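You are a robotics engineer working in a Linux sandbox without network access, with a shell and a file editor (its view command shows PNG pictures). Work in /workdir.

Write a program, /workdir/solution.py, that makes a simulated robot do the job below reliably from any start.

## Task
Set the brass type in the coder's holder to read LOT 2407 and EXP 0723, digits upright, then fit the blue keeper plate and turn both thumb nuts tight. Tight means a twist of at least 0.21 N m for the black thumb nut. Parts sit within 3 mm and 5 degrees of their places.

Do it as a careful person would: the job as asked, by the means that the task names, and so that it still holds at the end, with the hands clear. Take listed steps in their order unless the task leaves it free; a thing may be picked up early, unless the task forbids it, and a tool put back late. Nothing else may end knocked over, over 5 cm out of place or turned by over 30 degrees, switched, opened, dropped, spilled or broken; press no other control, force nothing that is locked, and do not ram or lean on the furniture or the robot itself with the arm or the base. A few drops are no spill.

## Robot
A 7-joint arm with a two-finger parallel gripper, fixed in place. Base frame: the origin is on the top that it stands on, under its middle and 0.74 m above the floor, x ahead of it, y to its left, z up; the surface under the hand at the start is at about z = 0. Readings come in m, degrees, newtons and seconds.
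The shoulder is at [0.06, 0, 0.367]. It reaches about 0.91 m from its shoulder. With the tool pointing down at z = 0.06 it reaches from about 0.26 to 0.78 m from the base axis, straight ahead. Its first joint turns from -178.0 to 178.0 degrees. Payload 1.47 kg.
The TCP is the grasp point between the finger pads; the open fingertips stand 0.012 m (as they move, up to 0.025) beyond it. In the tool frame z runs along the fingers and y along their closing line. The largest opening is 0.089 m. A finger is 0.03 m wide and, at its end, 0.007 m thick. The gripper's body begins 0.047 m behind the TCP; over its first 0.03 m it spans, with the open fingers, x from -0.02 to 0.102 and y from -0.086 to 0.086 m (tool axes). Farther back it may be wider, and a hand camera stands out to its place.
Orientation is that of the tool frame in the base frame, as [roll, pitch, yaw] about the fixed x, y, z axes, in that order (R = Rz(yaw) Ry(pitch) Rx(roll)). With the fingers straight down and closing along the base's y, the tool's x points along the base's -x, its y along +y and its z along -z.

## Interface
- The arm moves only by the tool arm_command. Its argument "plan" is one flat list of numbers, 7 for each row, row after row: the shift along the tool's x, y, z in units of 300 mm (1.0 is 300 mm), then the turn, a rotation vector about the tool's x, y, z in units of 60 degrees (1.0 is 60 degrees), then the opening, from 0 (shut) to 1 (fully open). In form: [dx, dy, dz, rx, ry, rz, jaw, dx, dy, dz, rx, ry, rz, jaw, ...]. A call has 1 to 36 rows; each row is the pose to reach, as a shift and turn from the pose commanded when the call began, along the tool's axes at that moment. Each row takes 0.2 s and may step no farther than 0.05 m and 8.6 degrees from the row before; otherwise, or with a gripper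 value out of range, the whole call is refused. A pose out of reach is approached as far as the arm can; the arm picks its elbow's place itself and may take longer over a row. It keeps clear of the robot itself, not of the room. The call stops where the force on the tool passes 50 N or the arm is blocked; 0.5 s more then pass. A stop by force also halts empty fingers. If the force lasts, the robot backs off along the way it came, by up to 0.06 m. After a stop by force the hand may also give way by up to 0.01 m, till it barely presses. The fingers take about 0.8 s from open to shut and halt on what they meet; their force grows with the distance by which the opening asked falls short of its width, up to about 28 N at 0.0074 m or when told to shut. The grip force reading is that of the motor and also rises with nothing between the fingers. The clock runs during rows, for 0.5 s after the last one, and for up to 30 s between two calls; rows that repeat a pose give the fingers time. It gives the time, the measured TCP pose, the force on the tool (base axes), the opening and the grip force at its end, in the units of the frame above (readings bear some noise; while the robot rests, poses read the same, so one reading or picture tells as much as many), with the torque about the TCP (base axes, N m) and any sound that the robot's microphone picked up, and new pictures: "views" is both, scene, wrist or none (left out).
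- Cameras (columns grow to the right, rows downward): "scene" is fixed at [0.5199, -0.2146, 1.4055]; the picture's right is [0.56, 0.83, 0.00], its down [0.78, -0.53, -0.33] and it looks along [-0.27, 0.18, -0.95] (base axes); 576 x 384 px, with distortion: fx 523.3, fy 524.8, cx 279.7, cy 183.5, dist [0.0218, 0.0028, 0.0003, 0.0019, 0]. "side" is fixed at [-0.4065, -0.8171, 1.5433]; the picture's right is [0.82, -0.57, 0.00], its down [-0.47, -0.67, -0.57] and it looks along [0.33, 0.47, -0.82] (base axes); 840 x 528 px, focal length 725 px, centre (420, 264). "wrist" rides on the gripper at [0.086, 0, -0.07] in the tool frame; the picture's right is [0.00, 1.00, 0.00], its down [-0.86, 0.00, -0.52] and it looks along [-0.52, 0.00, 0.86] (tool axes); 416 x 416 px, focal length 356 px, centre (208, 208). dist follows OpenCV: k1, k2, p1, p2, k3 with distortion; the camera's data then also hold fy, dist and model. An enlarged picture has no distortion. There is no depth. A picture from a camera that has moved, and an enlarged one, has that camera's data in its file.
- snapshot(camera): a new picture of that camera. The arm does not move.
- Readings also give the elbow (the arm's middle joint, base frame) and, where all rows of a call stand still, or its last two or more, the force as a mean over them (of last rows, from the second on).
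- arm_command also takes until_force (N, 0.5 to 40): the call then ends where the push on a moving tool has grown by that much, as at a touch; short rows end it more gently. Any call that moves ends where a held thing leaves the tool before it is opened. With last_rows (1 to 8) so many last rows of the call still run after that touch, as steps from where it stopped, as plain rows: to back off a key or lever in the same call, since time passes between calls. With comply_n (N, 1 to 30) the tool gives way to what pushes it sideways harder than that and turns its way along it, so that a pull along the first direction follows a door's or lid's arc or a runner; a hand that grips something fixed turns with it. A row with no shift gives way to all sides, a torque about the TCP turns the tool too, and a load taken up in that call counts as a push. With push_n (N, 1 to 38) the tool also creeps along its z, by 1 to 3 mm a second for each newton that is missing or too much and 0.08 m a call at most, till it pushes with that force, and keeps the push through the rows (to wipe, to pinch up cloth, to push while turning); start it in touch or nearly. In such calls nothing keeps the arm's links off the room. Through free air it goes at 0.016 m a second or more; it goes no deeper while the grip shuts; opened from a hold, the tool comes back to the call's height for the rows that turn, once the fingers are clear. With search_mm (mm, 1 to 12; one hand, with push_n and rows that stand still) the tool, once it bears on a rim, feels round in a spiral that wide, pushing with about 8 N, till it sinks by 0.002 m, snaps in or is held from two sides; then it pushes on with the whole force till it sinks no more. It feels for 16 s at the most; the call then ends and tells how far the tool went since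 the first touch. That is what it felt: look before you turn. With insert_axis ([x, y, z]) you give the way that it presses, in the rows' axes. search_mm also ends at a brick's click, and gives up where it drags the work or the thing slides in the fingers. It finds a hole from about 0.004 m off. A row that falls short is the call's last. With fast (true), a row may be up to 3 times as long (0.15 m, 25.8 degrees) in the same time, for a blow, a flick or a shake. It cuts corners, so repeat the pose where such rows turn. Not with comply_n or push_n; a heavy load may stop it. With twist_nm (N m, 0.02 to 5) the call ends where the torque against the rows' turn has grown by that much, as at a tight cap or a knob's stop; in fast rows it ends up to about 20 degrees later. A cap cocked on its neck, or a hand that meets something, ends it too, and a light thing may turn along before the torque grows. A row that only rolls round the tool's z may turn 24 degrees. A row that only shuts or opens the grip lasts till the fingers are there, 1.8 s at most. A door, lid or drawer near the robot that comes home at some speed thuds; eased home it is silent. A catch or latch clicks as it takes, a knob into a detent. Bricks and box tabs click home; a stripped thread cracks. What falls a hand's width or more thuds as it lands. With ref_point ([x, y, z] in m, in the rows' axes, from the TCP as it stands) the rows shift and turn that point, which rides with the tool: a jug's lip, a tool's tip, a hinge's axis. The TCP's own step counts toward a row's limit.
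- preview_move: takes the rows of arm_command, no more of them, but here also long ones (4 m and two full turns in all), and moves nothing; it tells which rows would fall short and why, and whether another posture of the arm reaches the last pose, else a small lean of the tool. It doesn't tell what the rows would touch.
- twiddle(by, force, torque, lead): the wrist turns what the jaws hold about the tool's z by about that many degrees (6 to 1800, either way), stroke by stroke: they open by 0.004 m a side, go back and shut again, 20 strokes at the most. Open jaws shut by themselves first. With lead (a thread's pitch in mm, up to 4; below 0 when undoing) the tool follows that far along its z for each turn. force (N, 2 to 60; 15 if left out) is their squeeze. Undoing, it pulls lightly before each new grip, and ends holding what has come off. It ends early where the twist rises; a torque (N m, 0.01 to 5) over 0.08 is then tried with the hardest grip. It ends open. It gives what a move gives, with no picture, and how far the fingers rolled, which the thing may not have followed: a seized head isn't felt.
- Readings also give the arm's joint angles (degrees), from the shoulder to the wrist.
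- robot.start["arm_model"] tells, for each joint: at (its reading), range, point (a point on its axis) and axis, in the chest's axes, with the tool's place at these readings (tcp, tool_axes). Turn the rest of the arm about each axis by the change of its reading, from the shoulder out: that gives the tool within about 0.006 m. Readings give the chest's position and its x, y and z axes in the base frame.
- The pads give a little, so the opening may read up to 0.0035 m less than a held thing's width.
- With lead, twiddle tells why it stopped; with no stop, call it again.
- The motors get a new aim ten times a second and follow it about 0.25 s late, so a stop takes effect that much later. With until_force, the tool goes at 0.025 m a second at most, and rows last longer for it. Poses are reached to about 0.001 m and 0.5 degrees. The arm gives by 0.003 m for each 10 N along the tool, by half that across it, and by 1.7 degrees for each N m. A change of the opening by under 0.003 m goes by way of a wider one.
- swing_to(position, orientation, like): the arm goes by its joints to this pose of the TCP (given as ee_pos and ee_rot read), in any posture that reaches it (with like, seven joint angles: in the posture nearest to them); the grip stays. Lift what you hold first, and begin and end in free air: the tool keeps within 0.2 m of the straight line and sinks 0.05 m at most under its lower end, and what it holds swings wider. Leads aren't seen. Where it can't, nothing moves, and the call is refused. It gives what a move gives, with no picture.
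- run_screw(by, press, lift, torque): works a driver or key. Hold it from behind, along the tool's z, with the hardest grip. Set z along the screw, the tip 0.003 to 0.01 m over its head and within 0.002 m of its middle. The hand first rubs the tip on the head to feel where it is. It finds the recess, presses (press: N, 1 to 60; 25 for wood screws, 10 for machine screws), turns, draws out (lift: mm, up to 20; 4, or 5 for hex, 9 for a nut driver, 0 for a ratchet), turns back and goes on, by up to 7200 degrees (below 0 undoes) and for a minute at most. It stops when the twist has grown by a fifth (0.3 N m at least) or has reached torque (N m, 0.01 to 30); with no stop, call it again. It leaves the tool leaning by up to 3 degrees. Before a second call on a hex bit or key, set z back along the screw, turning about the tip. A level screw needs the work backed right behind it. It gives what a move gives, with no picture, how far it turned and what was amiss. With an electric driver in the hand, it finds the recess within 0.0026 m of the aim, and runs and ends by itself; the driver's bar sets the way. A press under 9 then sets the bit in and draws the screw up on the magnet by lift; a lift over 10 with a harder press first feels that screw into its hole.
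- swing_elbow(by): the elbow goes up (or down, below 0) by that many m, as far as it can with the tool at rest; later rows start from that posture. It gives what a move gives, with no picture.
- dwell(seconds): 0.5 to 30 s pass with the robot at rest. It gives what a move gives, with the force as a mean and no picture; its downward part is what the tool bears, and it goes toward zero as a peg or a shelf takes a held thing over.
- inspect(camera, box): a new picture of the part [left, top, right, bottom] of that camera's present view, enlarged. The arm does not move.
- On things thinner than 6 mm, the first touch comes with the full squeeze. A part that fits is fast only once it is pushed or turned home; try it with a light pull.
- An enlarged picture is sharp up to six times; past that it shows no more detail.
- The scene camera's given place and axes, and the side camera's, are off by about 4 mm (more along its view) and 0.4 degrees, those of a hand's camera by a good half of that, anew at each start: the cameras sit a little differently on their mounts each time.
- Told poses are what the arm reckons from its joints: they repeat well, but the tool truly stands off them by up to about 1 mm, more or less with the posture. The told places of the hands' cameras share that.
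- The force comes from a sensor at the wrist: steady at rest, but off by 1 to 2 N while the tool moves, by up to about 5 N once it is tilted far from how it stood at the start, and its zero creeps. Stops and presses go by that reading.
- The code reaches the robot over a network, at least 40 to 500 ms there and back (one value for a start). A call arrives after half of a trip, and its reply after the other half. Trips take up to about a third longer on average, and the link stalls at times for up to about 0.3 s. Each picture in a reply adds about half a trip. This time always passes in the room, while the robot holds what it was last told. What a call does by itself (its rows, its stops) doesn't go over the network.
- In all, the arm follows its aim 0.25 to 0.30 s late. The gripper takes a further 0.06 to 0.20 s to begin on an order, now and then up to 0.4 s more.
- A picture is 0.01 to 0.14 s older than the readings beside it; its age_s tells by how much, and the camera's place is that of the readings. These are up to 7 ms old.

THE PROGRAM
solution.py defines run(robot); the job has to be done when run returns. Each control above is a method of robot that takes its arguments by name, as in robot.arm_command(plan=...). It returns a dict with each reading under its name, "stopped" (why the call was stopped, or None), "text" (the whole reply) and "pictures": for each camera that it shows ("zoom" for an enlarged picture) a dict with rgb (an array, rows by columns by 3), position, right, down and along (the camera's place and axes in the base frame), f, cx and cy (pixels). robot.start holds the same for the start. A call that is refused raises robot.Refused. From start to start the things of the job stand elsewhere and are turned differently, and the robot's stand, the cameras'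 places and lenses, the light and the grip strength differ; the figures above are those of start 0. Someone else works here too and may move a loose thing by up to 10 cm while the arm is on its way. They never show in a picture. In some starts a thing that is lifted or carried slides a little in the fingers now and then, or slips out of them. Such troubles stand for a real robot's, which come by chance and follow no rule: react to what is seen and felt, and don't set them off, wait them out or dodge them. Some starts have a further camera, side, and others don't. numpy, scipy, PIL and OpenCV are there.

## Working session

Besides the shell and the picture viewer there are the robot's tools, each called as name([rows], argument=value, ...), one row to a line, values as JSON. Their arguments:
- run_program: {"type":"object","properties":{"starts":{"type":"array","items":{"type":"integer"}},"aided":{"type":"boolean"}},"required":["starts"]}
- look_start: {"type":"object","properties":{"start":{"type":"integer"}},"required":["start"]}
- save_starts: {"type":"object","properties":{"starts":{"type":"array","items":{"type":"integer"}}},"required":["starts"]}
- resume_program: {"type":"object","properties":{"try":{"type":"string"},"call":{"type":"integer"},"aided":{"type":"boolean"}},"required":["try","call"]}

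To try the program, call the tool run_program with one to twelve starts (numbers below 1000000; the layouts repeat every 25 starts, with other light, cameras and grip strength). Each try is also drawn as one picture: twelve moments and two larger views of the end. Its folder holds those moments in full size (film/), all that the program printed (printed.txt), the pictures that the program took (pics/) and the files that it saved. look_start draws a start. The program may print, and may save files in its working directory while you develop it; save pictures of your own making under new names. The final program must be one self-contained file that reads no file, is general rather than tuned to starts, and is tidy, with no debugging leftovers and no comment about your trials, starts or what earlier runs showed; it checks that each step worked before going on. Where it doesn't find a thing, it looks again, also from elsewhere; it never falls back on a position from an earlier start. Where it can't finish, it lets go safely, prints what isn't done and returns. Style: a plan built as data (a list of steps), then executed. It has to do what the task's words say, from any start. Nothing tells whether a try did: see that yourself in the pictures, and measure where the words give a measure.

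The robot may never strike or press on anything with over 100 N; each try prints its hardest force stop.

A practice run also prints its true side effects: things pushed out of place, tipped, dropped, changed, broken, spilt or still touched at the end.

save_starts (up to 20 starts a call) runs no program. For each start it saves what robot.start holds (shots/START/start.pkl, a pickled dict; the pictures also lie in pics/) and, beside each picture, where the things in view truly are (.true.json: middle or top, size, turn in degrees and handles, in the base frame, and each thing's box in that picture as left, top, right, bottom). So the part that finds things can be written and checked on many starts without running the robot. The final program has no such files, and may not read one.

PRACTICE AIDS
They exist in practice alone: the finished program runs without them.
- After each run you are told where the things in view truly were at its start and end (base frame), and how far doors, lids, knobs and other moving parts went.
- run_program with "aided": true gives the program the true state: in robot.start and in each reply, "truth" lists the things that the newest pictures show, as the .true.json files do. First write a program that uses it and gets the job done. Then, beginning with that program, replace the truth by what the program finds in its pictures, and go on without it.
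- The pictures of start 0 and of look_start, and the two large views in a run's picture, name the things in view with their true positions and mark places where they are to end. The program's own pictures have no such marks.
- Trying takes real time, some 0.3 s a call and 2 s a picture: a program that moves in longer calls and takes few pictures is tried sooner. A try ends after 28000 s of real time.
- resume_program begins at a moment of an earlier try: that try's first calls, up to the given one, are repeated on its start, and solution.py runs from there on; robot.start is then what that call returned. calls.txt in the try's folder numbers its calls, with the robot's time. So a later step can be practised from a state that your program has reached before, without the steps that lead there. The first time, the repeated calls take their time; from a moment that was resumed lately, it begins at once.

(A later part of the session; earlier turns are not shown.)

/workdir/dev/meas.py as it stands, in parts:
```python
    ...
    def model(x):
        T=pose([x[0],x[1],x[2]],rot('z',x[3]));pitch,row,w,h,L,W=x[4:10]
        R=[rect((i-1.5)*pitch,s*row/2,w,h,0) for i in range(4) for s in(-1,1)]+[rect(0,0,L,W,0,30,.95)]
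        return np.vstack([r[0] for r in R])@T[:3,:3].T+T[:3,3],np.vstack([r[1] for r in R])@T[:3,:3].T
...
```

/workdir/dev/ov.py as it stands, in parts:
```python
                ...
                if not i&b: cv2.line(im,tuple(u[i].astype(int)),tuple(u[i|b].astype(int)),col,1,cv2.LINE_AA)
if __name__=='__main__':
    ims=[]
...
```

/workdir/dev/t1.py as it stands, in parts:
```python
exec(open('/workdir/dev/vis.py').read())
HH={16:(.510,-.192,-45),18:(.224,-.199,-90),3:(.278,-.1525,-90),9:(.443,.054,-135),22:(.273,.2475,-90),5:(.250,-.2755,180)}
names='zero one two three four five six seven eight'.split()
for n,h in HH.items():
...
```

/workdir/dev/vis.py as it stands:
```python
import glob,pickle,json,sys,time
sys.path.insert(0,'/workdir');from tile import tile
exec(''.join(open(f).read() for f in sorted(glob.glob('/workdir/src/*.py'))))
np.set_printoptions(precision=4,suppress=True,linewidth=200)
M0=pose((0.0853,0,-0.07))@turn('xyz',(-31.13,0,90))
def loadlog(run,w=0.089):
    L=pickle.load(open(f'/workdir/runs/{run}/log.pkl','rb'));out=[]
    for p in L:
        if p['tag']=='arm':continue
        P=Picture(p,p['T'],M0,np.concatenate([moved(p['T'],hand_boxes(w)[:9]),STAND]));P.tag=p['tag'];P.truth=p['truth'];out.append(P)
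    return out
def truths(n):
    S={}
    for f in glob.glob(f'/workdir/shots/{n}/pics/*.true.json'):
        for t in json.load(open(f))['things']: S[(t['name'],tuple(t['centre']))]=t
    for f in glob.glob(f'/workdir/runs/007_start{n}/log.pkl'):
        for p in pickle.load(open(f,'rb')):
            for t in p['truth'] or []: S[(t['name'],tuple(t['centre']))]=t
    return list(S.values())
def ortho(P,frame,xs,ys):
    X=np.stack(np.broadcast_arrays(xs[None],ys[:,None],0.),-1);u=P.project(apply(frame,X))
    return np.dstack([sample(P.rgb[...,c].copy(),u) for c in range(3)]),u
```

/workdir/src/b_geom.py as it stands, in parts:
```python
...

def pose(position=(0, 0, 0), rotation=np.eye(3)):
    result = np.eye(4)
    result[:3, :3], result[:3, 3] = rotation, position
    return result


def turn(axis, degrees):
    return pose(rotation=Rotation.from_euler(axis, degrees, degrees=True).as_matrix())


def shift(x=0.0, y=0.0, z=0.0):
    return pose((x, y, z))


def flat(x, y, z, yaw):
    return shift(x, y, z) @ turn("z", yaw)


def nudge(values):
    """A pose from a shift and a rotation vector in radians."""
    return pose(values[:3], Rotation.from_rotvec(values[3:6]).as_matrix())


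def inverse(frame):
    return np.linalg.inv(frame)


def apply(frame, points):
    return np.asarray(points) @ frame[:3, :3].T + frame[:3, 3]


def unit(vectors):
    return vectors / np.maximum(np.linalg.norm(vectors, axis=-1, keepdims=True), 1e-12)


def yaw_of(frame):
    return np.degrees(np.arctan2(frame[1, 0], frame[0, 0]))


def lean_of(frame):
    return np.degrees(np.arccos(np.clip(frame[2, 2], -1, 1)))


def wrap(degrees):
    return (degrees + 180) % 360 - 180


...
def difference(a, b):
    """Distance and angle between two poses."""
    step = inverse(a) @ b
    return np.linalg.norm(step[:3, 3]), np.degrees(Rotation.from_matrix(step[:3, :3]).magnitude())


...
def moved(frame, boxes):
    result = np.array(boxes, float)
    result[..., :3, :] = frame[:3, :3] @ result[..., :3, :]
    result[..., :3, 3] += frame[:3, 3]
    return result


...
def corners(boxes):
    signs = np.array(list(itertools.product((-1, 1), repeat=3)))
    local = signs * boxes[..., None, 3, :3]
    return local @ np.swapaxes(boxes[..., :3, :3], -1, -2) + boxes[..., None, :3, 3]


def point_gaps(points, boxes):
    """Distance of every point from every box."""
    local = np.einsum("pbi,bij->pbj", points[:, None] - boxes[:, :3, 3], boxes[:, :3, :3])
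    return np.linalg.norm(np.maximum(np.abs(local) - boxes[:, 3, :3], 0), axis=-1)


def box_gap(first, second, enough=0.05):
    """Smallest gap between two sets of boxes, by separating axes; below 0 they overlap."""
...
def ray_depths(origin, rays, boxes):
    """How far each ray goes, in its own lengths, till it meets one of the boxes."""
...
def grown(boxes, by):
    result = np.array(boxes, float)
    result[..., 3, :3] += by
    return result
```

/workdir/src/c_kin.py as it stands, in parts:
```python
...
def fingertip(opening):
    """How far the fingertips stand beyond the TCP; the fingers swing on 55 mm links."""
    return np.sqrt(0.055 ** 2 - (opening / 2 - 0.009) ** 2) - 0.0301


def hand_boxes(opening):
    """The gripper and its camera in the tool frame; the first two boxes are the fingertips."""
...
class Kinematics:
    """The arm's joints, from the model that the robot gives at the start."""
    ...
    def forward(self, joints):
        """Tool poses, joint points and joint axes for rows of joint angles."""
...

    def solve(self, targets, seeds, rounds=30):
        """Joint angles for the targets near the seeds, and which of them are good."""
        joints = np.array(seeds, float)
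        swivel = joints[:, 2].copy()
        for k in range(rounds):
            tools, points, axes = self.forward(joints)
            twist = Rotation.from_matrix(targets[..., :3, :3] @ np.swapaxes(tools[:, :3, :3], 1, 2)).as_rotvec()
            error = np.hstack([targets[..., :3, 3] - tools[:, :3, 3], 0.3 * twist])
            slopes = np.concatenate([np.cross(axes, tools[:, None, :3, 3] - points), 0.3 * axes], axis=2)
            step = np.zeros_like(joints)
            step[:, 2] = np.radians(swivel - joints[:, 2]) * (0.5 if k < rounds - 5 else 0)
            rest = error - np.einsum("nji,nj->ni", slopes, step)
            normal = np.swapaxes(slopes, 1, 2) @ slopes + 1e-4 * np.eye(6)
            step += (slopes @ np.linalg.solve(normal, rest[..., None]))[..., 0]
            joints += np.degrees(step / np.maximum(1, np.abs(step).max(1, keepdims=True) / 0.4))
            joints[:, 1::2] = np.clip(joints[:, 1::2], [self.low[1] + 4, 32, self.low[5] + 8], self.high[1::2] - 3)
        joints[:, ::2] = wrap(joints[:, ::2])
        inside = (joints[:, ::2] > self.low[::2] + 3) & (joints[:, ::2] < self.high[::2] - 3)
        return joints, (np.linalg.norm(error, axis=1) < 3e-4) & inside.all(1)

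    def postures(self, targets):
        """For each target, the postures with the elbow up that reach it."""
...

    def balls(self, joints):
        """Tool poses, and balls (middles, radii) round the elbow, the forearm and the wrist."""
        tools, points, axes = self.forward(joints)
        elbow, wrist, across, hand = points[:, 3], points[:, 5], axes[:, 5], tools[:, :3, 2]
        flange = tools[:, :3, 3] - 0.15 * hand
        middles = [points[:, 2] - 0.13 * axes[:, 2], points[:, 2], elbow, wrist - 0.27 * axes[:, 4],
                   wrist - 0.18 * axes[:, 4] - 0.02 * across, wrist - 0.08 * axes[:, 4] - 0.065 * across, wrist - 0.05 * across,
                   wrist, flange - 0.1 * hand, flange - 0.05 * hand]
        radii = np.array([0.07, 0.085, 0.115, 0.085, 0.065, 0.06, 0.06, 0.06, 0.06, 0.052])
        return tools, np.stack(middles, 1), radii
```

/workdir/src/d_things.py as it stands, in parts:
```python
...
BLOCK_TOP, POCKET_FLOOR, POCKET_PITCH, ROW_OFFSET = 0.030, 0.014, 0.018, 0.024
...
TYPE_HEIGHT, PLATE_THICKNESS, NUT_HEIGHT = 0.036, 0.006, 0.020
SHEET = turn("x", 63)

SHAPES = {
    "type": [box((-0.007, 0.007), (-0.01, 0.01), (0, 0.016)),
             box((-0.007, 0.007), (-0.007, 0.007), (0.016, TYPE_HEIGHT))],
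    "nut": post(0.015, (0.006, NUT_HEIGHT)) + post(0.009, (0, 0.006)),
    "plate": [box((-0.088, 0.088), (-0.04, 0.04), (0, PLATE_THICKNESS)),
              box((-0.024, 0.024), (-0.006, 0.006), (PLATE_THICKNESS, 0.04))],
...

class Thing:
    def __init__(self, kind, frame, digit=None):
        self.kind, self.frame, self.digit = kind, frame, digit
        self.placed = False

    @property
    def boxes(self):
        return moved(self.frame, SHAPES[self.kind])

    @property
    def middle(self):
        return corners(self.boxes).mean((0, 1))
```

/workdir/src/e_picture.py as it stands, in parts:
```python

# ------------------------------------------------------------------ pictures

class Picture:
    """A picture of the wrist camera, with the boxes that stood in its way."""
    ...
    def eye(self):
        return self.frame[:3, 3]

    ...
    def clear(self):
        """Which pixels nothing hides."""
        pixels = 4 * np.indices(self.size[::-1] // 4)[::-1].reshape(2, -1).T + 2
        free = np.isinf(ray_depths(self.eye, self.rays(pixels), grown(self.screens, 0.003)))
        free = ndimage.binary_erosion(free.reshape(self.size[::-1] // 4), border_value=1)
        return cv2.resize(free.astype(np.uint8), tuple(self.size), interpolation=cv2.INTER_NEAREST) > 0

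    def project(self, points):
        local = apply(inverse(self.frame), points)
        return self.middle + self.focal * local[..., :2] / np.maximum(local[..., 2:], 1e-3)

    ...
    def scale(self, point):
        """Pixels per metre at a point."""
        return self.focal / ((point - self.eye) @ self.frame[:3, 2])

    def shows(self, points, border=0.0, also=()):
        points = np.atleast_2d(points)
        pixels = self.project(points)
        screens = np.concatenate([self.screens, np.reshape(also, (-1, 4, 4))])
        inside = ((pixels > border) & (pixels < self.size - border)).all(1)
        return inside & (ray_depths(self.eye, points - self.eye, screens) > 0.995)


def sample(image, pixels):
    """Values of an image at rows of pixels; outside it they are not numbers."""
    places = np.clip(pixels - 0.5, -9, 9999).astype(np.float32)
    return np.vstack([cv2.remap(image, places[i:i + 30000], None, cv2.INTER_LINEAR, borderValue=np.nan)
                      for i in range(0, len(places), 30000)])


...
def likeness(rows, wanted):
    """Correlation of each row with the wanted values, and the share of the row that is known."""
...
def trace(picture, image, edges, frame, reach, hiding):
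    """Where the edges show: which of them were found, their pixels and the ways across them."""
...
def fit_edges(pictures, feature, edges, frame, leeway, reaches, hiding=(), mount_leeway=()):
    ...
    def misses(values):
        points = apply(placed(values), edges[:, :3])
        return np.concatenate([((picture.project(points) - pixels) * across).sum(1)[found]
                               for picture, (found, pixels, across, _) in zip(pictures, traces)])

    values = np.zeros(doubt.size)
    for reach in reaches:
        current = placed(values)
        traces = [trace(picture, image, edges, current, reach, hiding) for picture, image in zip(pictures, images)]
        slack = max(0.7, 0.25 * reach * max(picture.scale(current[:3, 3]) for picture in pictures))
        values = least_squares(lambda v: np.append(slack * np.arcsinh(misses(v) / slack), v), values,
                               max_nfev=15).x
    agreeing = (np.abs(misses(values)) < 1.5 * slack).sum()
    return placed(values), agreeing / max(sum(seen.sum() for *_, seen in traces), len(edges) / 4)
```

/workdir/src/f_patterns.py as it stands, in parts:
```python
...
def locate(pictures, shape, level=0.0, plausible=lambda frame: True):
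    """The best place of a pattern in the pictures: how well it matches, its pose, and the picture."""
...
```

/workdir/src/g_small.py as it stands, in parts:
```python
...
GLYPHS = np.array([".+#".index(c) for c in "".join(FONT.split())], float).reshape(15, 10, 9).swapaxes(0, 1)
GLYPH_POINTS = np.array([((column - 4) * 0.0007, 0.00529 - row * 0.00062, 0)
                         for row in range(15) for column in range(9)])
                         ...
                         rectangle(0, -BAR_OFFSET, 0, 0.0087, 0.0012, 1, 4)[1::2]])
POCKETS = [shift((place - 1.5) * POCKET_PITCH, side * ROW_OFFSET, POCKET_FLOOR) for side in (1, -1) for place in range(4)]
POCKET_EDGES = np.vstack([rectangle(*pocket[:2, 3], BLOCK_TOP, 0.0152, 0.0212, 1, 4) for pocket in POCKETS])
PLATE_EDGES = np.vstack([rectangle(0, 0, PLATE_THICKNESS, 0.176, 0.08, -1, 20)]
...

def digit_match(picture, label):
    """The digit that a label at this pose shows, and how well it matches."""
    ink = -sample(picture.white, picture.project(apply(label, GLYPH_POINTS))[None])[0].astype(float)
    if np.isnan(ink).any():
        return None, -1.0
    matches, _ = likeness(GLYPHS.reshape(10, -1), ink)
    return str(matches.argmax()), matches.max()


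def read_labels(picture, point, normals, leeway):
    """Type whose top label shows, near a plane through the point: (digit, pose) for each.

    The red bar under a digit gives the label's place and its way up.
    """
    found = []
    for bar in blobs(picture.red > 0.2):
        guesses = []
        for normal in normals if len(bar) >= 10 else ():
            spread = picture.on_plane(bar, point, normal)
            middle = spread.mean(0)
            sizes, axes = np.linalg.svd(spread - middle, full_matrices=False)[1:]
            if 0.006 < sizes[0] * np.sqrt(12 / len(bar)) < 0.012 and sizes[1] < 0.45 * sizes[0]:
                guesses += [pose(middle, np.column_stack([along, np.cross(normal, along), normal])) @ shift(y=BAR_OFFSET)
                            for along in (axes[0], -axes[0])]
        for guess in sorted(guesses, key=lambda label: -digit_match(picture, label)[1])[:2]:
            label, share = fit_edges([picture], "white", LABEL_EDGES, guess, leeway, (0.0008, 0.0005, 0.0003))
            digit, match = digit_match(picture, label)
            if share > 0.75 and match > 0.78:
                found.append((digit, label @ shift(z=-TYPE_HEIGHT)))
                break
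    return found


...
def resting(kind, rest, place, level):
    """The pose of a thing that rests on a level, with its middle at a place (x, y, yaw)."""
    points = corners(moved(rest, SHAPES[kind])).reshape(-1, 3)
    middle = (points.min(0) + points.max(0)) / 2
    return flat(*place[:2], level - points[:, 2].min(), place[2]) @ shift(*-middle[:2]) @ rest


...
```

View /workdir/pics/t.png

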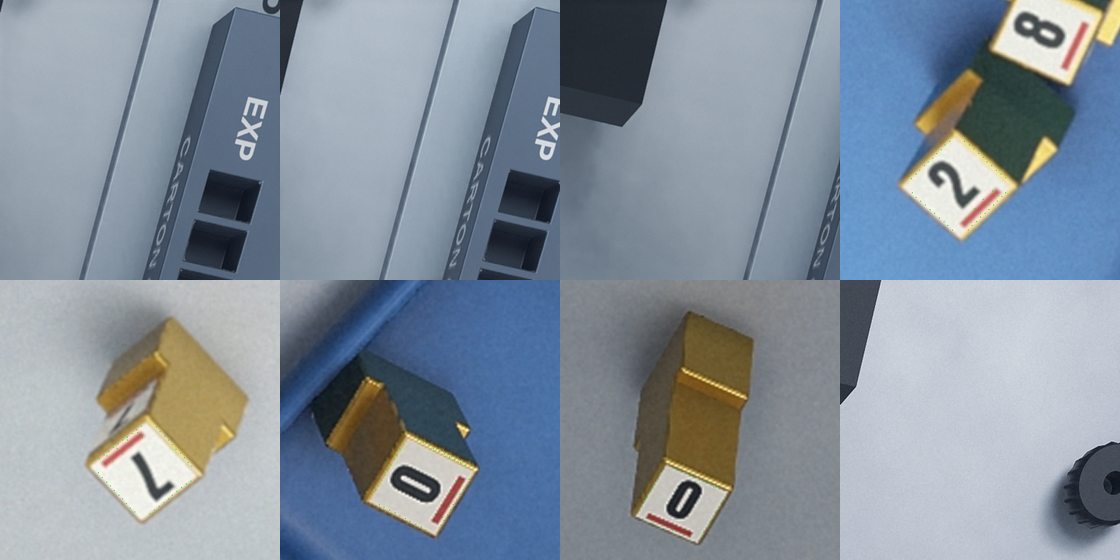

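```bash
cd /workdir
python3 - <<'E'
s=open('src/g_small.py').read()
a=s.index('def digit_match');b=s.index('def read_labels')
s=s[:a]+'''def digit_match(picture, label):
    """The digit that a label at this pose shows, and how well it matches."""
    grids = np.array([GLYPH_POINTS * size + (x, y, 0) for size in (0.95, 1.0)
                      for x, y in itertools.product((-0.00025, 0, 0.00025), repeat=2)])
    ink = -sample(picture.white, picture.project(apply(label, grids))).astype(float)
    if np.isnan(ink).any():
        return None, -1.0
    matches = np.array([likeness(ink, glyph.ravel())[0].max() for glyph in GLYPHS])
    return str(matches.argmax()), matches.max()


'''+s[b:]
s=s.replace("match > 0.78","match > 0.83")
a=s.index('POCKETS =');b=s.index('POCKET_EDGES')
s=s[:a]+s[b:]
a=s.index('RESTS =');b=s.index('\n',a)+1
s=s[:a]+s[b:]
open('src/g_small.py','w').write(s)
s=open('src/e_picture.py').read()
s=s.replace("""        values = least_squares(lambda v: np.append(slack * np.arcsinh(misses(v) / slack), v), values,
                               max_nfev=15).x""","""        weight = slack * np.sqrt(30 / len(edges))
        values = least_squares(lambda v: np.append(weight * np.arcsinh(misses(v) / slack), v), values, max_nfev=15).x""")
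open('src/e_picture.py','w').write(s)
s=open('src/d_things.py').read()
s=s.replace('''SHEET = turn("x", 63)
''','''SHEET = turn("x", 63)
POCKETS = [shift((place - 1.5) * POCKET_PITCH, side * ROW_OFFSET, POCKET_FLOOR)
           for side in (1, -1) for place in range(4)]
BENCH = np.array([box((-2, 2), (-2, 2), (-0.5, 0))])
''')
s=s.replace('''

class Thing:''','''RESTS = {"type": [np.eye(4), turn("y", 90), turn("x", 96)], "nut": [np.eye(4), turn("x", 180), turn("y", 90)]}
SAME_WAYS = {"type": [np.eye(4)], "plate": [np.eye(4), turn("z", 180)],
             "nut": [turn("z", yaw) for yaw in range(0, 360, 15)]}


class Thing:''')
s=s.replace('''        return corners(self.boxes).mean((0, 1))
''','''        return corners(self.boxes).mean((0, 1))


Grasp = namedtuple("Grasp", "tool width final cost")


def grasps(kind, faces, acrosses, depths, final_tilts):
    """Ways to pinch a thing, best first. Only those marked final may put it into its place.

    Each pair of faces is given by its yaw, its distance, its spans and the height to aim at.
    """
    result = []
    for (yaw, width, x, z, height), side, tilt, across, depth in itertools.product(
            faces, (0, 180), range(-140, 141, 10), acrosses, depths):
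        face = turn("z", yaw + side)
        tool = face @ shift(z=height) @ turn("x", 180) @ turn("y", tilt) @ shift(-across, 0, depth - fingertip(width))
        points = [(a, 0, b) for a in np.linspace(*x, 9) for b in np.linspace(*z, 9)]
        local = apply(inverse(tool) @ face, points)
        covered = np.mean((np.abs(local[:, 0]) < FINGER_HALF_WIDTH) & (local[:, 2] < fingertip(width)))
        final = yaw == 0 and final_tilts[0] <= tilt <= final_tilts[1]
        if covered >= 0.4 and box_gap(moved(tool, hand_boxes(width + 0.003)), np.array(SHAPES[kind])) > 0.001:
            result.append(Grasp(tool, width, final, abs(tilt) / 40 + (tilt < 0) / 4 + abs(yaw) / 200 - covered))
    return sorted(result, key=lambda grasp: grasp.cost)


GRASPS = {
    "type": grasps("type", [(yaw, 0.014, (-0.007, 0.007), (0.018, 0.036), 0.028) for yaw in (0, 90)],
                   (-0.0075, 0, 0.0075), (0.007, 0.004, 0.001), (-10, 30)),
    "plate": grasps("plate", [(0, 0.012, (-0.015, 0.015), (0.02, 0.04), 0.03),
                              (90, 0.048, (-0.006, 0.006), (0.02, 0.04), 0.03)], (0,), (0.007, 0.003, 0.0), (-20, 40)),
    "nut": grasps("nut", [(0, 0.03, (-0.003, 0.003), (0.007, 0.019), 0.013)], (0,), (0.005, 0.002, 0.0), (0, 0)),
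}
''')
open('src/d_things.py','w').write(s)
E
cat > src/h_arm.py <<'E'

# ------------------------------------------------------------------ moving the arm

class Setback(Exception):
    """Something did not work out; the step may be tried again."""


class Arm:
    """The robot's controls, in terms of poses, with its latest readings."""

    def __init__(self, robot):
        self.robot = robot
        self.model = Kinematics(robot.start)
        self.note(robot.start)
        self.opening = min(self.width, FULL_OPENING)
        camera = robot.start["pictures"]["wrist"]
        axes = Rotation.from_matrix(np.column_stack([camera["right"], camera["down"], camera["along"]]))
        self.mount = inverse(self.tool) @ pose(camera["position"], axes.as_matrix())
        self.lens = Picture(camera, self.tool, self.mount, None)

    def note(self, reply):
        self.tool = pose(reply["ee_pos"], Rotation.from_euler("xyz", reply["ee_rot"], degrees=True).as_matrix())
        self.joints, self.width = np.array(reply["joint angles"]), reply["gripper_width"]
        return reply

    def rows(self, steps, **options):
        """Run rows given as poses in the tool's present axes."""
        plan = [[*step[:3, 3] / 0.3, *Rotation.from_matrix(step[:3, :3]).as_rotvec(degrees=True) / 60,
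                 self.opening / FULL_OPENING] for step in steps]
        return self.note(self.robot.arm_command(plan=np.ravel(plan).tolist(), **options))

    def slide(self, goal, stride=0.02, share=1.0, **options):
        """Go straight toward a pose; tells whether nothing stopped the move."""
        step = inverse(self.tool) @ goal
        values = share * np.append(step[:3, 3], Rotation.from_matrix(step[:3, :3]).as_rotvec())
        count = np.ceil(max(np.linalg.norm(values[:3]) / stride, np.linalg.norm(values[3:]) / 0.12))
        count = int(np.clip(count, 1, 36))
        return not self.rows([nudge(values * (k + 1) / count) for k in range(count)], **options)["stopped"]

    def settle(self, goal, point):
        """Correct the pose till a point that rides with the tool stands right over its goal."""
        for _ in range(8):
            miss = apply(goal, point) - apply(self.tool, point)
            if np.linalg.norm(miss[:2]) < 0.00025 and abs(miss[2]) < 0.001 and difference(goal, self.tool)[1] < 0.5:
                return
            self.slide(goal, share=0.6)

    def swing(self, goal, joints):
        orientation = Rotation.from_matrix(goal[:3, :3]).as_euler("xyz", degrees=True)
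        reply = self.robot.swing_to(position=goal[:3, 3].tolist(), orientation=orientation.tolist(),
                                    like=joints.tolist())
        return not self.note(reply)["stopped"]

    def grip(self, opening):
        self.opening = min(opening, FULL_OPENING)
        self.rows([np.eye(4)])

    def shoot(self, screens, point=None, span=None):
        """A picture of the wrist camera, enlarged to about span round a point if one is given."""
        screens = np.concatenate([moved(self.tool, hand_boxes(self.width)[:9]), screens])
        if point is None:
            return Picture(self.robot.snapshot(camera="wrist")["pictures"]["wrist"], self.tool, self.mount, screens)
        view = self.view_from(self.tool)
        half = np.clip(span * view.scale(point) / 2, view.size.min() / 12, view.size.min() / 2)
        middle = np.clip(view.project(point), half, view.size - half)
        reply = self.robot.inspect(camera="wrist", box=np.round([*(middle - half), *(middle + half)]).astype(int).tolist())
        return Picture(reply["pictures"]["zoom"], self.tool, self.mount, screens)

    def view_from(self, tool, screens=BENCH):
        """The camera as it would stand at a pose of the tool."""
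        self.lens.tool, self.lens.mount, self.lens.screens = tool, self.mount, screens
        return self.lens
E
cat > src/i_cell.py <<'E'

# ------------------------------------------------------------------ planning among the things

HOVER, SPARE_OPENING, TIGHT_GAP, TRAVEL_GAP = 0.07, 0.013, 0.0015, 0.018
NOTHING = np.zeros((0, 4, 4))
Reach = namedtuple("Reach", "tool hover joints")


def raised(frame, height):
    return shift(z=height) @ frame


class Cell:
    """What is known of the bench, and moves that keep clear of it."""

    def __init__(self, arm):
        self.arm, self.model = arm, arm.model
        self.things = []
        self.held, self.in_hand = None, None

    def all(self, *kinds):
        return [thing for thing in self.things if thing.kind in kinds]

    def loose(self, kind):
        return [thing for thing in self.all(kind) if not thing.placed and thing is not self.held]

    def boxes(self, things):
        return np.concatenate([NOTHING] + [thing.boxes for thing in things])

    @property
    def holder(self):
        return self.all("holder")[0].frame

    @property
    def screens(self):
        return np.concatenate([STAND, self.boxes(self.all("leaflet"))])

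    @property
    def load(self):
        return moved(self.in_hand, SHAPES[self.held.kind]) if self.held else NOTHING

    def furniture(self):
        return grown(np.concatenate([STAND, COLUMN, self.boxes(self.all("leaflet", "wall"))]), 0.006)

    def obstacles(self, but=None):
        rest = [thing for thing in self.things if thing not in (but, self.held)]
        return np.concatenate([BENCH, self.furniture(), self.boxes(rest)])

    def on_bench(self, point, margin=0.0):
        local = apply(inverse(self.holder), point)
        return abs(local[0]) < 0.65 - margin and abs(local[1]) < 0.39 - margin

    def level_at(self, point):
        """The height of the bench, or of the tray, holder or plate, under a point."""
        bases = np.concatenate([BENCH, self.boxes([t for t in self.all("holder", "tray", "plate") if t is not self.held])])
        return 0.2 - ray_depths(np.append(point[:2], 0.2), -UP[None], bases)[0]

    def arm_gap(self, joints):
        """The least gap between the arm's links and the furniture, over rows of joint angles."""
        _, middles, radii = self.model.balls(joints)
        outer = np.concatenate([BENCH, self.boxes(self.all("leaflet", "wall")), STAND[1:2]])
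        gaps = point_gaps(middles.reshape(-1, 3), outer).min(1).reshape(-1, len(radii)) - radii
        own = point_gaps(middles[:, 5:].reshape(-1, 3), np.concatenate([STAND, COLUMN])).min(1)
        return min(gaps.min(), (own.reshape(len(middles), -1) - radii[5:]).min())

    @staticmethod
    def swept(tools, boxes):
        return np.concatenate([moved(tool, boxes) for tool in tools])

    def best_posture(self, options):
        """The least contorted of some postures that keeps the links clear."""
        order = np.argsort(np.abs(options[:, 2]) + 0.3 * np.abs(options[:, 4]))
        return next((joints for joints in options[order] if self.arm_gap(joints) > 0.003), None)

    def reach(self, thing, frame, grasp, obstacles, straight_up=False):
        """How the hand can take or leave a thing at a pose, or None."""
        tool = frame @ grasp.tool
        hand = hand_boxes(grasp.width + SPARE_OPENING)
        hand = np.concatenate([hand_boxes(grasp.width)[:4], hand[:4], grown(hand[4:], 0.002)])
        if tool[2, 2] > -0.3 or box_gap(moved(tool, hand), obstacles, 0.005) < TIGHT_GAP:
            return None
        joints = self.best_posture(self.model.postures([tool])[0])
        if joints is None:
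            return None
        body = moved(frame, SHAPES[thing.kind])
        for way in [UP] if straight_up else [UP, -tool[:3, 2], unit(UP / 2 + np.append(-tool[:2, 2], 0))]:
            steps = [pose(way * length) for length in np.linspace(0.01, HOVER, 7)]
            hovering, good = self.model.solve(steps[-1] @ tool, [joints], 12)
            if (good[0] and self.arm_gap(hovering) > 0.003
                    and box_gap(self.swept(steps, moved(tool, hand)), obstacles, 0.005) > TIGHT_GAP
                    and (straight_up or box_gap(self.swept(steps[2:], body), obstacles, 0.005) > TIGHT_GAP)):
                return Reach(tool, steps[-1] @ tool, hovering[0])
        return None

    def reaches(self, thing, frames, grasp, straight_up=False):
        """The ways to take or leave a thing at equally good poses, those with the least roll first."""
        obstacles = self.obstacles(but=thing)
        for frame in sorted(frames, key=lambda frame: difference(frame @ grasp.tool, self.arm.tool)[1]):
            found = self.reach(thing, frame, grasp, obstacles, straight_up)
            if found:
                yield frame, found

    def path_gap(self, start, end):
        joints = np.linspace(start, end, int(np.abs(end - start).max() / 3) + 2)
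        hand = np.concatenate([hand_boxes(self.arm.width), self.load])
        return min(self.arm_gap(joints), box_gap(self.swept(self.model.forward(joints)[0], hand), self.obstacles(), 0.03))

    def stations(self, joints):
        """A posture, and postures above it that a way round may lead through."""
        tool = self.model.forward(joints)[0][0]
        inward = np.append(unit(self.model.hub - tool[:2, 3]), 0) * np.sign(np.linalg.norm(tool[:2, 3] - self.model.hub) - 0.35)
        goals = np.array([pose(up * UP + aside * inward) @ tool for up, aside in ((0.06, 0), (0.1, 0.06), (0.2, 0.08))])
        found, good = self.model.solve(goals, [joints] * len(goals), 20)
        return [joints, *found[good], np.array([joints[0] + 0.8 * joints[2], -10, 0, 105, 0, 85, joints[6]])]

    def route(self, end):
        """Postures that lead to the given one clear of everything."""
        starts, ends = self.stations(self.arm.joints), self.stations(end)
        wanted = [min(TRAVEL_GAP, 0.6 * self.path_gap(q, q) - 0.001) for q in (starts[0], end)]
        leave = [i for i, q in enumerate(starts) if not i or self.path_gap(starts[0], q) > wanted[0]]
        arrive = [j for j, q in enumerate(ends) if not j or self.path_gap(q, end) > wanted[1]]
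        for least in (TRAVEL_GAP, min(wanted)):
            for i, j in sorted(itertools.product(leave, arrive), key=sum):
                if self.path_gap(starts[i], ends[j]) > least:
                    return [starts[i]] * (i > 0) + [ends[j]] * (j > 0) + [end]
        raise Setback("there is no clear way for the arm")

    def travel(self, goal, joints):
        route = self.route(joints)
        for tool, posture in zip([*self.model.forward(route)[0][:-1], goal], route):
            if not self.arm.swing(tool, posture):
                raise Setback("the arm was stopped on its way")

    def look_at(self, point, distances=(0.38, 0.28, 0.5), slants=(10, 25, 40, -10, -30), yaws=range(0, 360, 20)):
        """Bring the camera to a clear view of a point, slanted from upright; tells whether it could."""
        lean = np.degrees(np.arccos(self.arm.mount[2, 2]))
        hand = np.concatenate([hand_boxes(self.arm.width), self.load])
        for distance in distances:
            aim = pose(-apply(self.arm.mount, distance * UP))
            views = list(itertools.product(slants, yaws))
            tools = [flat(*point, yaw) @ turn("x", 180) @ turn("y", lean - slant) @ aim for slant, yaw in views]
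            options = [(abs(slant) + np.abs(joints - self.arm.joints).max() / 6, tool, joints)
                       for (slant, _), tool, group in zip(views, tools, self.model.postures(tools)) for joints in group[:1]]
            for _, tool, joints in sorted(options, key=lambda option: option[0]):
                if (self.arm_gap(joints) > 0.025 and box_gap(moved(tool, hand), self.obstacles()) > 0.03
                        and self.arm.view_from(tool, grown(self.screens, 0.012)).shows(point)[0]):
                    self.travel(tool, joints)
                    return True
        return False

    def free_places(self, thing, rest):
        """Poses for a thing on free, handy parts of the bench, the nearest first."""
        radius = np.linalg.norm(corners(np.array(SHAPES[thing.kind]))[..., :2], axis=-1).max()
        ring = np.array([(*(self.model.hub + r * np.array([np.cos(a), np.sin(a)])), 0.03)
                         for r in np.arange(0.32, 0.61, 0.035) for a in np.radians(np.arange(-100, 101, 5))])
        room = point_gaps(ring, self.obstacles(but=thing)[1:]).min(1) - radius
        room = np.minimum(room, point_gaps(ring + 0.12 * UP, self.furniture()).min(1) - 0.08)
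        places = [p for p, gap in zip(ring, room) if gap > 0.035 and self.on_bench(p, radius + 0.07)]
        places.sort(key=lambda place: np.linalg.norm(place - thing.middle))
        for place in places[:30:6]:
            yield [resting(thing.kind, rest, (*place[:2], yaw), 0) for yaw in range(0, 360, 30)]

    def plan_move(self, thing, goals):
        """A grasp with the reach that takes the thing, and poses to leave it at.

        These are the goals if one grasp serves both ends, else a place to take it anew from.
        """
        ways = [thing.frame @ way for way in SAME_WAYS[thing.kind]]
        upright = lean_of(thing.frame) < 3.5
        for grasp in GRASPS[thing.kind] if upright and goals else ():
            if grasp.final:
                taking = next(self.reaches(thing, ways, grasp), None)
                if taking and next(self.reaches(thing, goals, grasp, True), None):
                    return grasp, *taking, goals
        rest = np.eye(4) if lean_of(thing.frame) < 135 else turn("y", 90)
        places = list(self.free_places(thing, rest))
        lean = lean_of(thing.frame @ inverse(rest)) if upright or lean_of(thing.frame) < 135 else 90
        for grasp in sorted(GRASPS[thing.kind], key=lambda g: abs(lean_of(rest @ g.tool) - 180 + lean / 2) // 15):
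            level = [way for way in ways if abs((way @ grasp.tool)[2, 1]) < 0.2]
            taking = lean_of(rest @ grasp.tool) > 110 and next(self.reaches(thing, level, grasp), None)
            for frames in places if taking else ():
                if next(self.reaches(thing, frames, grasp), None):
                    return grasp, *taking, frames
        raise Setback(f"the {thing.kind} is out of the hand's reach")
E
cat > dev/t3.py <<'E'
import time;t0=time.time()
exec(open('/workdir/dev/vis.py').read());print('import',time.time()-t0,{k:(len(v),sum(g.final for g in v)) for k,v in GRASPS.items()})
names='zero one two three four five six seven eight'.split()
class R:pass
def cell_of(n):
    r=R();r.start=pickle.load(open(f'/workdir/shots/{n}/start.pkl','rb'));c=Cell(Arm(r));T=truths(n)
    Ps=[]
    for cam,p in r.start['pictures'].items():
        Ps.append(Picture(p,pose(p['position'],np.array([p['right'],p['down'],p['along']]).T),np.eye(4),STAND))
    for t in T:
        k={'brass':'type','black':'nut','leaflet':'leaflet'}.get(t['name'].split()[0]) or t['name'].split()[-1]
        F=flat(*t['centre'][:2],max(0,t['foot_top_z'][0]),t['yaw'])
        if k=='leaflet':F=F@shift(0,-.0965)
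        if k=='type' and t['tilt']>50:F=resting('type',turn('x',96),(*t['centre'][:2],t['yaw']),0)
        c.things.append(Thing(k,F,str(names.index(t['name'].split()[-1])) if k=='type' else None))
    s,H,_=locate(Ps,HOLDER_PATTERN)
    if not c.all('leaflet'): c.things.append(Thing('leaflet',locate(Ps,LEAFLET_PATTERN)[1]))
    L=c.all('leaflet')[0].frame
    H=flat(*H[:2,3],0,yaw_of(H)+180*(abs(wrap(yaw_of(H)-yaw_of(L)))>90))
    D=inverse(H)@L
    if not(.15<D[1,3]<.22 and abs(yaw_of(D))<9): H=flat(*apply(L,(0,-.185,0)),round(yaw_of(L)/45)*45);s=0
    c.things+=[Thing('holder',H),Thing('wall',H)];return c,s
def tl(g): return round(np.degrees(np.arcsin(g.tool[2,0])))
if __name__=='__main__':
  for n in map(int,sys.argv[1:]):
    c,s=cell_of(n);o=[];t0=time.time();H=c.holder
    steps=[('type',d,[H@P]) for d,P in zip('24070723',POCKETS)]+[('plate',None,[H@shift(z=.03)@w for w in SAME_WAYS['plate']])]+[('nut',None,[H@shift(x,0,.036)@w for w in SAME_WAYS['nut']]) for x in(-.072,.072)]
    c.arm.joints=np.array([0,-10,0,105,0,85,0.]);c.arm.width=.028
    for k,d,goals in steps:
        th=[t for t in c.loose(k) if t.digit==d]
        if not th:o.append('?');continue
        th=th[0];w=''
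        try:
            for i in range(3):
                g,f,r,ends=c.plan_move(th,goals);w+=f'{tl(g)}';w+='+'*(len(c.route(r.joints))-1);c.arm.joints=r.joints;c.arm.tool=r.hover
                c.held=th;c.in_hand=inverse(g.tool);f,r=next(c.reaches(th,ends,g,ends is goals));w+='*'*(len(c.route(r.joints))-1);c.arm.joints=r.joints;c.arm.tool=r.hover;c.held=None;th.frame=f
                if ends is goals:break
                w+='>'
            else:w+='LOOP'
        except Setback as e: w+=f' FAIL {e} {th.frame[:2,3]}';c.held=None;th.frame=goals[0]
        th.placed=True;o.append(w)
    print(n,round(s,2),H[:2,3],' | '.join(o),round(time.time()-t0,1),flush=True)
E
python3 -W ignore dev/t3.py $(seq 0 12) > /tmp/a.txt 2>&1 & python3 -W ignore dev/t3.py $(seq 13 24) > /tmp/b.txt 2>&1; wait; cat /tmp/a.txt /tmp/b.txt | cut -c1-260
```

```text
import 1.3647406101226807 {'type': (752, 86), 'plate': (216, 42), 'nut': (174, 6)}
0 0.62 [ 0.2749 -0.045 ] 0 | 0 | 10 | 0 | 30 | 0>0>0>LOOP | 20** | 10++** | 10+* | 0+>0>0>LOOP | 0 14.4
1 0.84 [ 0.5795 -0.1964] 0* | 0 | 10+* | 0 | 0 | 0 | 0+* | 10+* | 30 | 10>0 | 0 6.4
2 0.8 [ 0.3453 -0.272 ] 0 | 0 | 0 | 10>0 | 0 | 0 | 20 | 0 | 0 | 0+* | 0 4.9
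3 0.83 [ 0.2725 -0.1375] 0* | 0 | 10 | 10 | -30+**>10+* |  FAIL the type is out of the hand's reach [ 0.156 -0.044] | -30+>0* | 0+ | 0** | 0+>0>0>LOOP | 0 12.1
4 0.82 [ 0.276  -0.0513] 0 | 0 | 0 | 0+* | 30 | 0*>20** | 20 | 10++** | 10+* | 0+>0>0>LOOP | 0 17.3
5 0.8 [ 0.251  -0.2755] 0 | 0 | 10>0 | 0 | 0 | 0 | 0 | 0 | 0 | 20>0 | -10>0 7.9
6 0.72 [0.2786 0.2486] 0 | 0 | 10 | 0>0 | 0+ | 0 | 0 | 0 | 0 | 0 | -10+*>0 5.2
7 0.86 [0.4385 0.0511] 0 | 0 | 0+* | 0 | 0 | 20>0 | 30>0 | 0 | 0 | 10++*>0 | 0 9.6
8 0.81 [ 0.27   -0.1562] 0 | 0 | 0 | 0+* | 20+*>0+** | 0+* | 0++ | 0 | 0* | 0+* | 0+ 2.8
9 0.79 [0.4418 0.0538] 10 | 40>0 | 0 | 0 | 0 | 0 | 0 | 0 | 0** | -20+*>0 | 0 6.4
10 0.86 [0.3764 0.0201] 0 | 0+* | 0 | 0 | 0 | 0+* | 0>0 | 0 | 0 | 0 | 0 2.3
11 0.86 [ 0.2775 -0.0439] 0+ | 0 | 0 | 0+* | 30 | 0>0>0>LOOP | -40+*>20+** | 0+>20 | 0** | 0+>0>0>LOOP | 0* 23.0
12 0.8 [ 0.5146 -0.1255] 0+* | 0 | 0 | 0 | 0 | 0 | 0+ | 0 | 0 | 0 | 10>0 5.1
import 1.400158405303955 {'type': (752, 86), 'plate': (216, 42), 'nut': (174, 6)}
13 0.79 [0.271  0.1465] 0+ | 0 | 0 | 0 | 0 | 0 | 0 | 10 | 0 | 0 | 10+*>0* 4.5
14 0.84 [0.3351 0.0435] 0 | 0 | 0 | 0 | 0 | 0+* | 0+** | 10 | 0 | 0 | 0 1.8
15 0.85 [0.4978 0.2165] 0 | 10+* | 0+* | 0 | 0 | 0 | 0 | 0 | 20>0 | 0 | 0 3.4
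16 0.84 [ 0.5136 -0.2027] 0 | 0 |  FAIL the type is out of the hand's reach [0.2345 0.1248] | 0+* | 0 | 0 | 0 | 10+* | 20 | 0 | 0 2.5
17 0.88 [0.273  0.2485] 0 | 0 | 0 | 10>0 | 0 | 0 | 0 | 0 | 0 | 0 | 0 3.3
18 0.88 [ 0.225  -0.1956] 20++* | 10+*>0 | 0 | 0 | 10+* | 0** | 0++ | 0 | 0* | 0+>0>0>LOOP | 0 9.7
19 0.61 [ 0.2765 -0.0976] 0 | 0 | 0 | 0 | 30 | 10+* | 10+ | 0* | 10+* | 0+>0>0>LOOP | 0 11.8
20 0.8 [0.4343 0.0548] 0 | 0 | 0 | 0 | 0 | 30>0 | 0 | 0 | 0 | 0 | 10>0 11.7
21 0.85 [0.3687 0.0522] 10 | 0 | 0 | 0 | 0 | 0 | 10>0 | 0 | 30*>0 | 0 | 0 4.7
22 0 [0.2784 0.2131] 0 | 0 | 30>0 | 0 | 0 | 0 | 0 | 10+>0 | 0 | 0 | 0 7.6
23 0.81 [ 0.5079 -0.1203] 10+*>0 | 20+*>0 | 0 | 0 | 0 | 0 | 0>0 | 0 | 20 | 0 | 0 3.4
24 0.85 [0.2685 0.143 ] 0+ | 0 | 0 | 0 | 0 | 0 | 10 | 10 | 0 | 0 | 0+*>0>0>LOOP 9.4
```

```bash
cd /workdir
python3 -W ignore - <<'E'
import sys;sys.argv=['x'];__name__='t'
exec(open('/workdir/dev/t3.py').read())
c,_=cell_of(0);m=c.model
for x,y,z in ((.275,.027,.066),(.275,.027,.136),(.251,-.01,.06),(.251,-.01,.13),(.24,0,.06)):
  for yaw in (90,):
    T=flat(x,y,z,yaw)@turn('x',180)
    for q in m.postures([T])[0]:
        _,M,r=m.balls(q)
        print((x,y,z),q.round(),round(c.arm_gap(q),3),(point_gaps(M[0],COLUMN).min(1)-r)[5:].round(3),round(box_gap(moved(T,hand_boxes(.043)),c.furniture()),3))
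print(m.low,m.high)
E
```

```text
import 1.4294676780700684 {'type': (752, 86), 'plate': (216, 42), 'nut': (174, 6)}
(0.275, 0.027, 0.066) [  7.   3.  -0. 178.   0.  -1. -83.] 0.017 [0.029 0.024 0.017 0.092 0.1  ] 0.05
(0.275, 0.027, 0.066) [  9.   4.   4. 177.  19.  -1. -96.] 0.012 [0.012 0.012 0.017 0.092 0.1  ] 0.05
(0.275, 0.027, 0.066) [  5.   4.  -4. 177. -19.  -1. -70.] 0.021 [0.049 0.04  0.021 0.092 0.1  ] 0.05
(0.275, 0.027, 0.066) [  19.    4.    1.  176.   37.   -0. -108.] 0.001 [0.001 0.005 0.024 0.092 0.1  ] 0.05
(0.275, 0.027, 0.066) [ -4.   4.  -1. 176. -37.  -0. -58.] 0.028 [0.07  0.059 0.028 0.092 0.1  ] 0.05
(0.251, -0.01, 0.06) [  20.    8.    0.  172.   88.   -0. -157.] -0.02 [-0.02  -0.005  0.045  0.069  0.077] 0.034
(0.251, -0.01, 0.06) [-26.   8.  -0. 172. -88.  -0. -29.] 0.045 [0.11  0.095 0.045 0.069 0.077] 0.034
(0.24, 0, 0.06) [  25.    8.    0.  172.   97.   -0. -162.] -0.019 [-0.019 -0.004  0.045  0.058  0.066] 0.023
(0.24, 0, 0.06) [-25.   8.  -0. 172. -97.  -0. -18.] 0.045 [0.109 0.094 0.045 0.058 0.066] 0.023
[-175. -116. -175.   -3. -175.  -95. -175.] [175. 118. 175. 181. 175. 178. 175.]
```

```bash
cd /workdir && python3 -W ignore - <<'E'
import sys;sys.argv=['x'];__name__='t'
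exec(open('/workdir/dev/t3.py').read())
c,_=cell_of(0);m=c.model
for x,y,z in ((.275,.027,.066),(.275,.027,.136),(.251,-.01,.06),(.251,-.01,.13),(.2,0,.05),(.2,0,.12),(.32,0,.06)):
    T=flat(x,y,z,90)@turn('x',180)
    S=np.array([[0,15,sw,150,w,-20,0] for sw,w in((15,160),(30,150),(-15,160),(-30,150),(15,-160),(-15,-160))],float)
    S[:,0]=-0.8*S[:,2]
    Q,g=m.solve(T,S,40)
    print((x,y,z),' '.join(f'{q.round().astype(int).tolist()} {c.arm_gap(q):.3f}' for q,k in zip(Q,g) if k))
E
```

```text
import 1.5443296432495117 {'type': (752, 86), 'plate': (216, 42), 'nut': (174, 6)}
(0.275, 0.027, 0.066) [0, 18, 13, 150, 162, -13, 120] 0.092 [-10, 18, 28, 153, 142, -14, 144] 0.092 [16, 18, -15, 150, -159, -13, 70] 0.092 [25, 18, -30, 153, -140, -14, 47] 0.092 [0, 18, 13, 150, 163, -13, 119] 0.092 [16, 18, -16, 150, -158, -13, 70] 0.092
(0.275, 0.027, 0.136) 
(0.251, -0.01, 0.06) [-7, 17, 11, 155, 161, -9, 112] 0.069 [-12, 16, 23, 159, 137, -9, 143] 0.067 [3, 16, -15, 156, -152, -9, 51] 0.069 [8, 15, -28, 160, -129, -9, 21] 0.069 [-6, 17, 9, 155, 164, -9, 108] 0.069 [3, 16, -17, 156, -150, -9, 47] 0.069
(0.251, -0.01, 0.13) 
(0.2, 0, 0.05) [5, 15, 1, 164, 167, -2, 110] 0.018 [-10, 14, -2, 165, -158, -1, 56] 0.018 [-10, 14, -2, 164, -159, -1, 58] 0.018 [-40, 13, 14, 170, -130, 4, 14] 0.018 [-12, 14, -1, 165, -155, -1, 52] 0.018
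(0.2, 0, 0.12) [-34, -6, 30, 165, -171, -20, 78] 0.018 [34, -6, -30, 165, 171, -20, 102] 0.018
(0.32, 0, 0.06) [-8, 24, 13, 141, 161, -17, 112] 0.134 [-18, 25, 28, 144, 141, -18, 136] 0.135 [10, 24, -15, 141, -158, -17, 64] 0.116 [19, 25, -30, 144, -138, -18, 42] 0.118 [-8, 24, 13, 141, 162, -16, 111] 0.133 [10, 24, -16, 141, -157, -17, 63] 0.116
```

```bash
cd /workdir && python3 - <<'E'
s=open('src/c_kin.py').read()
a=s.index('    def solve(');b=s.index('    def balls(')
s=s[:a]+'''    def solve(self, targets, seeds, rounds=15, stiff=None):
        """Joint angles for the targets near the seeds, and which of them are good.

        stiff names, for each seed, a joint that is to move as little as it can.
        """
        joints = np.array(seeds, float)
        give = np.ones_like(joints)
        if stiff is not None:
            give[np.arange(len(joints)), stiff] = 0.002
        for _ in range(rounds):
            tools, points, axes = self.forward(joints)
            twist = Rotation.from_matrix(targets[..., :3, :3] @ np.swapaxes(tools[:, :3, :3], 1, 2)).as_rotvec()
            error = np.hstack([targets[..., :3, 3] - tools[:, :3, 3], 0.3 * twist])
            slopes = np.concatenate([np.cross(axes, tools[:, None, :3, 3] - points), 0.3 * axes], axis=2)
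            eased = slopes * give[..., None]
            normal = np.swapaxes(slopes, 1, 2) @ eased + (2e-5 + 0.05 * (error ** 2).sum(1))[:, None, None] * np.eye(6)
            step = (eased @ np.linalg.solve(normal, error[..., None]))[..., 0]
            joints += np.degrees(step / np.maximum(1, np.abs(step).max(1, keepdims=True) / 0.4))
            joints[:, 1::2] = np.clip(joints[:, 1::2], [self.low[1] + 4, 32, self.low[5] + 8], self.high[1::2] - 5)
        joints[:, ::2] = wrap(joints[:, ::2])
        inside = (joints[:, ::2] > self.low[::2] + 5) & (joints[:, ::2] < self.high[::2] - 5)
        return joints, (np.linalg.norm(error, axis=1) < 3e-4) & inside.all(1)

    def postures(self, targets):
        """For each target, the postures with the elbow up that reach it, the plainest first.

        Close to its own base the arm can only work with the wrist turned aside or over.
        """
        targets = np.asarray(targets)
        shapes = [(2, [0, 15, swivel, 120, 0, 40, 0]) for swivel in (0, 20, -20)]
        shapes += [(4, [0, 20, -side * swivel, 150, -side * wrist, -15, 0])
                   for swivel, wrist in ((30, 135), (20, 100)) for side in (1, -1)]
        stiff, seeds = (np.array(part * len(targets)) for part in zip(*shapes))
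        seeds, goals = seeds.astype(float), np.repeat(targets, len(shapes), axis=0)
        wrists = goals[:, :2, 3] - 0.2 * goals[:, :2, 2] - self.hub
        seeds[:, 0] = np.degrees(np.arctan2(wrists[:, 1], wrists[:, 0])) - 0.7 * seeds[:, 2]
        roll = np.swapaxes(self.forward(seeds)[0][:, :3, :3], 1, 2) @ goals[:, :3, :3]
        seeds[:, 6] = np.degrees(np.arctan2(roll[:, 1, 0] - roll[:, 0, 1], roll[:, 0, 0] + roll[:, 1, 1]))
        joints, good = self.solve(goals, seeds, 25, stiff)
        good &= (np.abs(joints[:, 0]) < 135) & (np.abs(joints[:, 2]) < 100) & (joints[:, 1] > -40)
        good &= (stiff == 2) | (np.linalg.norm(wrists, axis=1) < 0.3)
        return [group[ok] for group, ok in zip(joints.reshape(len(targets), -1, 7), good.reshape(len(targets), -1))]

'''+s[b:]
open('src/c_kin.py','w').write(s)
E
python3 -W ignore - <<'E'
import sys;sys.argv=['x'];__name__='t'
exec(open('/workdir/dev/t3.py').read())
c,_=cell_of(0);m=c.model
for x,y,z in ((.275,.027,.066),(.275,.027,.136),(.251,-.01,.06),(.251,-.01,.13),(.2,0,.05),(.2,0,.12),(.32,0,.06),(.75,0,.05)):
    T=flat(x,y,z,90)@turn('x',180)
    print((x,y,z),' '.join(f'{q.round().astype(int).tolist()} {c.arm_gap(q):.3f}' for q in m.postures([T])[0]))
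E
```

```text
import 1.5760490894317627 {'type': (752, 86), 'plate': (216, 42), 'nut': (174, 6)}
(0.275, 0.027, 0.066) [-30, 6, 20, 173, -58, 2, -43] 0.041 [44, 6, -20, 173, 58, 2, -123] -0.009 [28, 19, -34, 154, -135, -14, 42] 0.092 [-13, 19, 34, 154, 135, -14, 153] 0.085 [57, 30, -66, 162, -100, -27, 6] 0.092
(0.275, 0.027, 0.136) [83, 23, -91, 155, -135, -34, 43] 0.060 [-69, 23, 91, 155, 135, -34, 151] 0.069 [82, 70, -95, 162, -101, -73, 11] 0.083
(0.251, -0.01, 0.06) [7, 16, -25, 159, -135, -9, 28] 0.069 [-13, 16, 25, 159, 135, -9, 146] 0.062 [22, 15, -45, 168, -100, -11, -12] 0.067
(0.251, -0.01, 0.13) [80, 21, -98, 160, -135, -31, 31] 0.067 [-86, 21, 98, 160, 135, -31, 143] 0.045
(0.2, 0, 0.05) [-31, 13, 8, 169, -135, 3, 22] 0.018 [31, 13, -8, 169, 135, 3, 158] 0.018
(0.2, 0, 0.12) 
(0.32, 0, 0.06) [0, 9, 0, 169, 0, 1, -90] 0.062 [-33, 12, 19, 166, -51, 5, -53] 0.078 [33, 12, -19, 166, 51, 5, -127] 0.032 [21, 25, -32, 145, -135, -19, 38] 0.119 [-21, 25, 32, 145, 135, -19, 142] 0.125 [50, 41, -64, 152, -100, -36, 6] 0.135
(0.75, 0, 0.05) [0, 67, 0, 59, 0, 54, -90] -0.060 [-11, 69, 20, 58, -22, 56, -81] -0.060 [11, 69, -20, 58, 22, 56, -99] -0.060
```

```bash
cd /workdir
cat > dev/e6.py <<'E'
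def run(robot):
    a=Arm(robot);np.set_printoptions(precision=1,suppress=True)
    def D(x,y,z,yaw=90): return flat(x,y,z,yaw)@turn('x',180)
    def go(T,tag='',**k):
        step=inverse(a.tool)@T;t0=a.t
        ok=a.slide(T,**k);print(tag,T[:3,3]*1e3,'err',(a.tool[:3,3]-T[:3,3])*1e3,round(difference(T,a.tool)[1],1),a.joints.round().astype(int).tolist(),round(a.t-t0,1),'' if ok else a.r['stopped'][:90])
    def sw(T,q):
        try: a.swing(T,np.array(q,float));print('swing',q,'->',a.joints.round().astype(int).tolist(),(a.tool[:3,3]-T[:3,3])*1e3)
        except robot.Refused as e: print('refused',str(e)[:100])
    n0=a.note
    def note(r): a.r=r;a.t=r['time_s'];return n0(r)
    a.note=note;a.t=0
    a.grip(0.028)
    def seq():
        go(D(.275,-.045,.13));go(D(.275,-.045,.075));go(D(.275,-.045,.13));go(D(.251,-.045,.13));go(D(.251,-.045,.10));go(D(.251,-.045,.075),stride=.003,until_force=6);go(D(.251,-.045,.13));go(D(.225,-.045,.13));go(D(.225,-.045,.075));go(D(.225,-.045,.13));go(D(.33,-.045,.15))
    T=D(.33,-.045,.2);sw(T,a.model.postures([T])[0][0].round())
    seq()
    for k in (0,1):
        Q=a.model.postures([T])[0];Q=Q[np.abs(Q[:,4])>90];print(Q.round())
        T=D(.30,-.045,.09);Q=a.model.postures([T])[0];Q=Q[np.abs(Q[:,4])>125]
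        if len(Q)>k:
            go(D(.36,-.045,.25));T2=D(.36,-.045,.25);q,g=a.model.solve(T2,[Q[k]],30);print(g)
            sw(T2,q[0].round());seq()
E
cat src/[a-h]*.py dev/e6.py > solution.py
```

```text
(no output)
```

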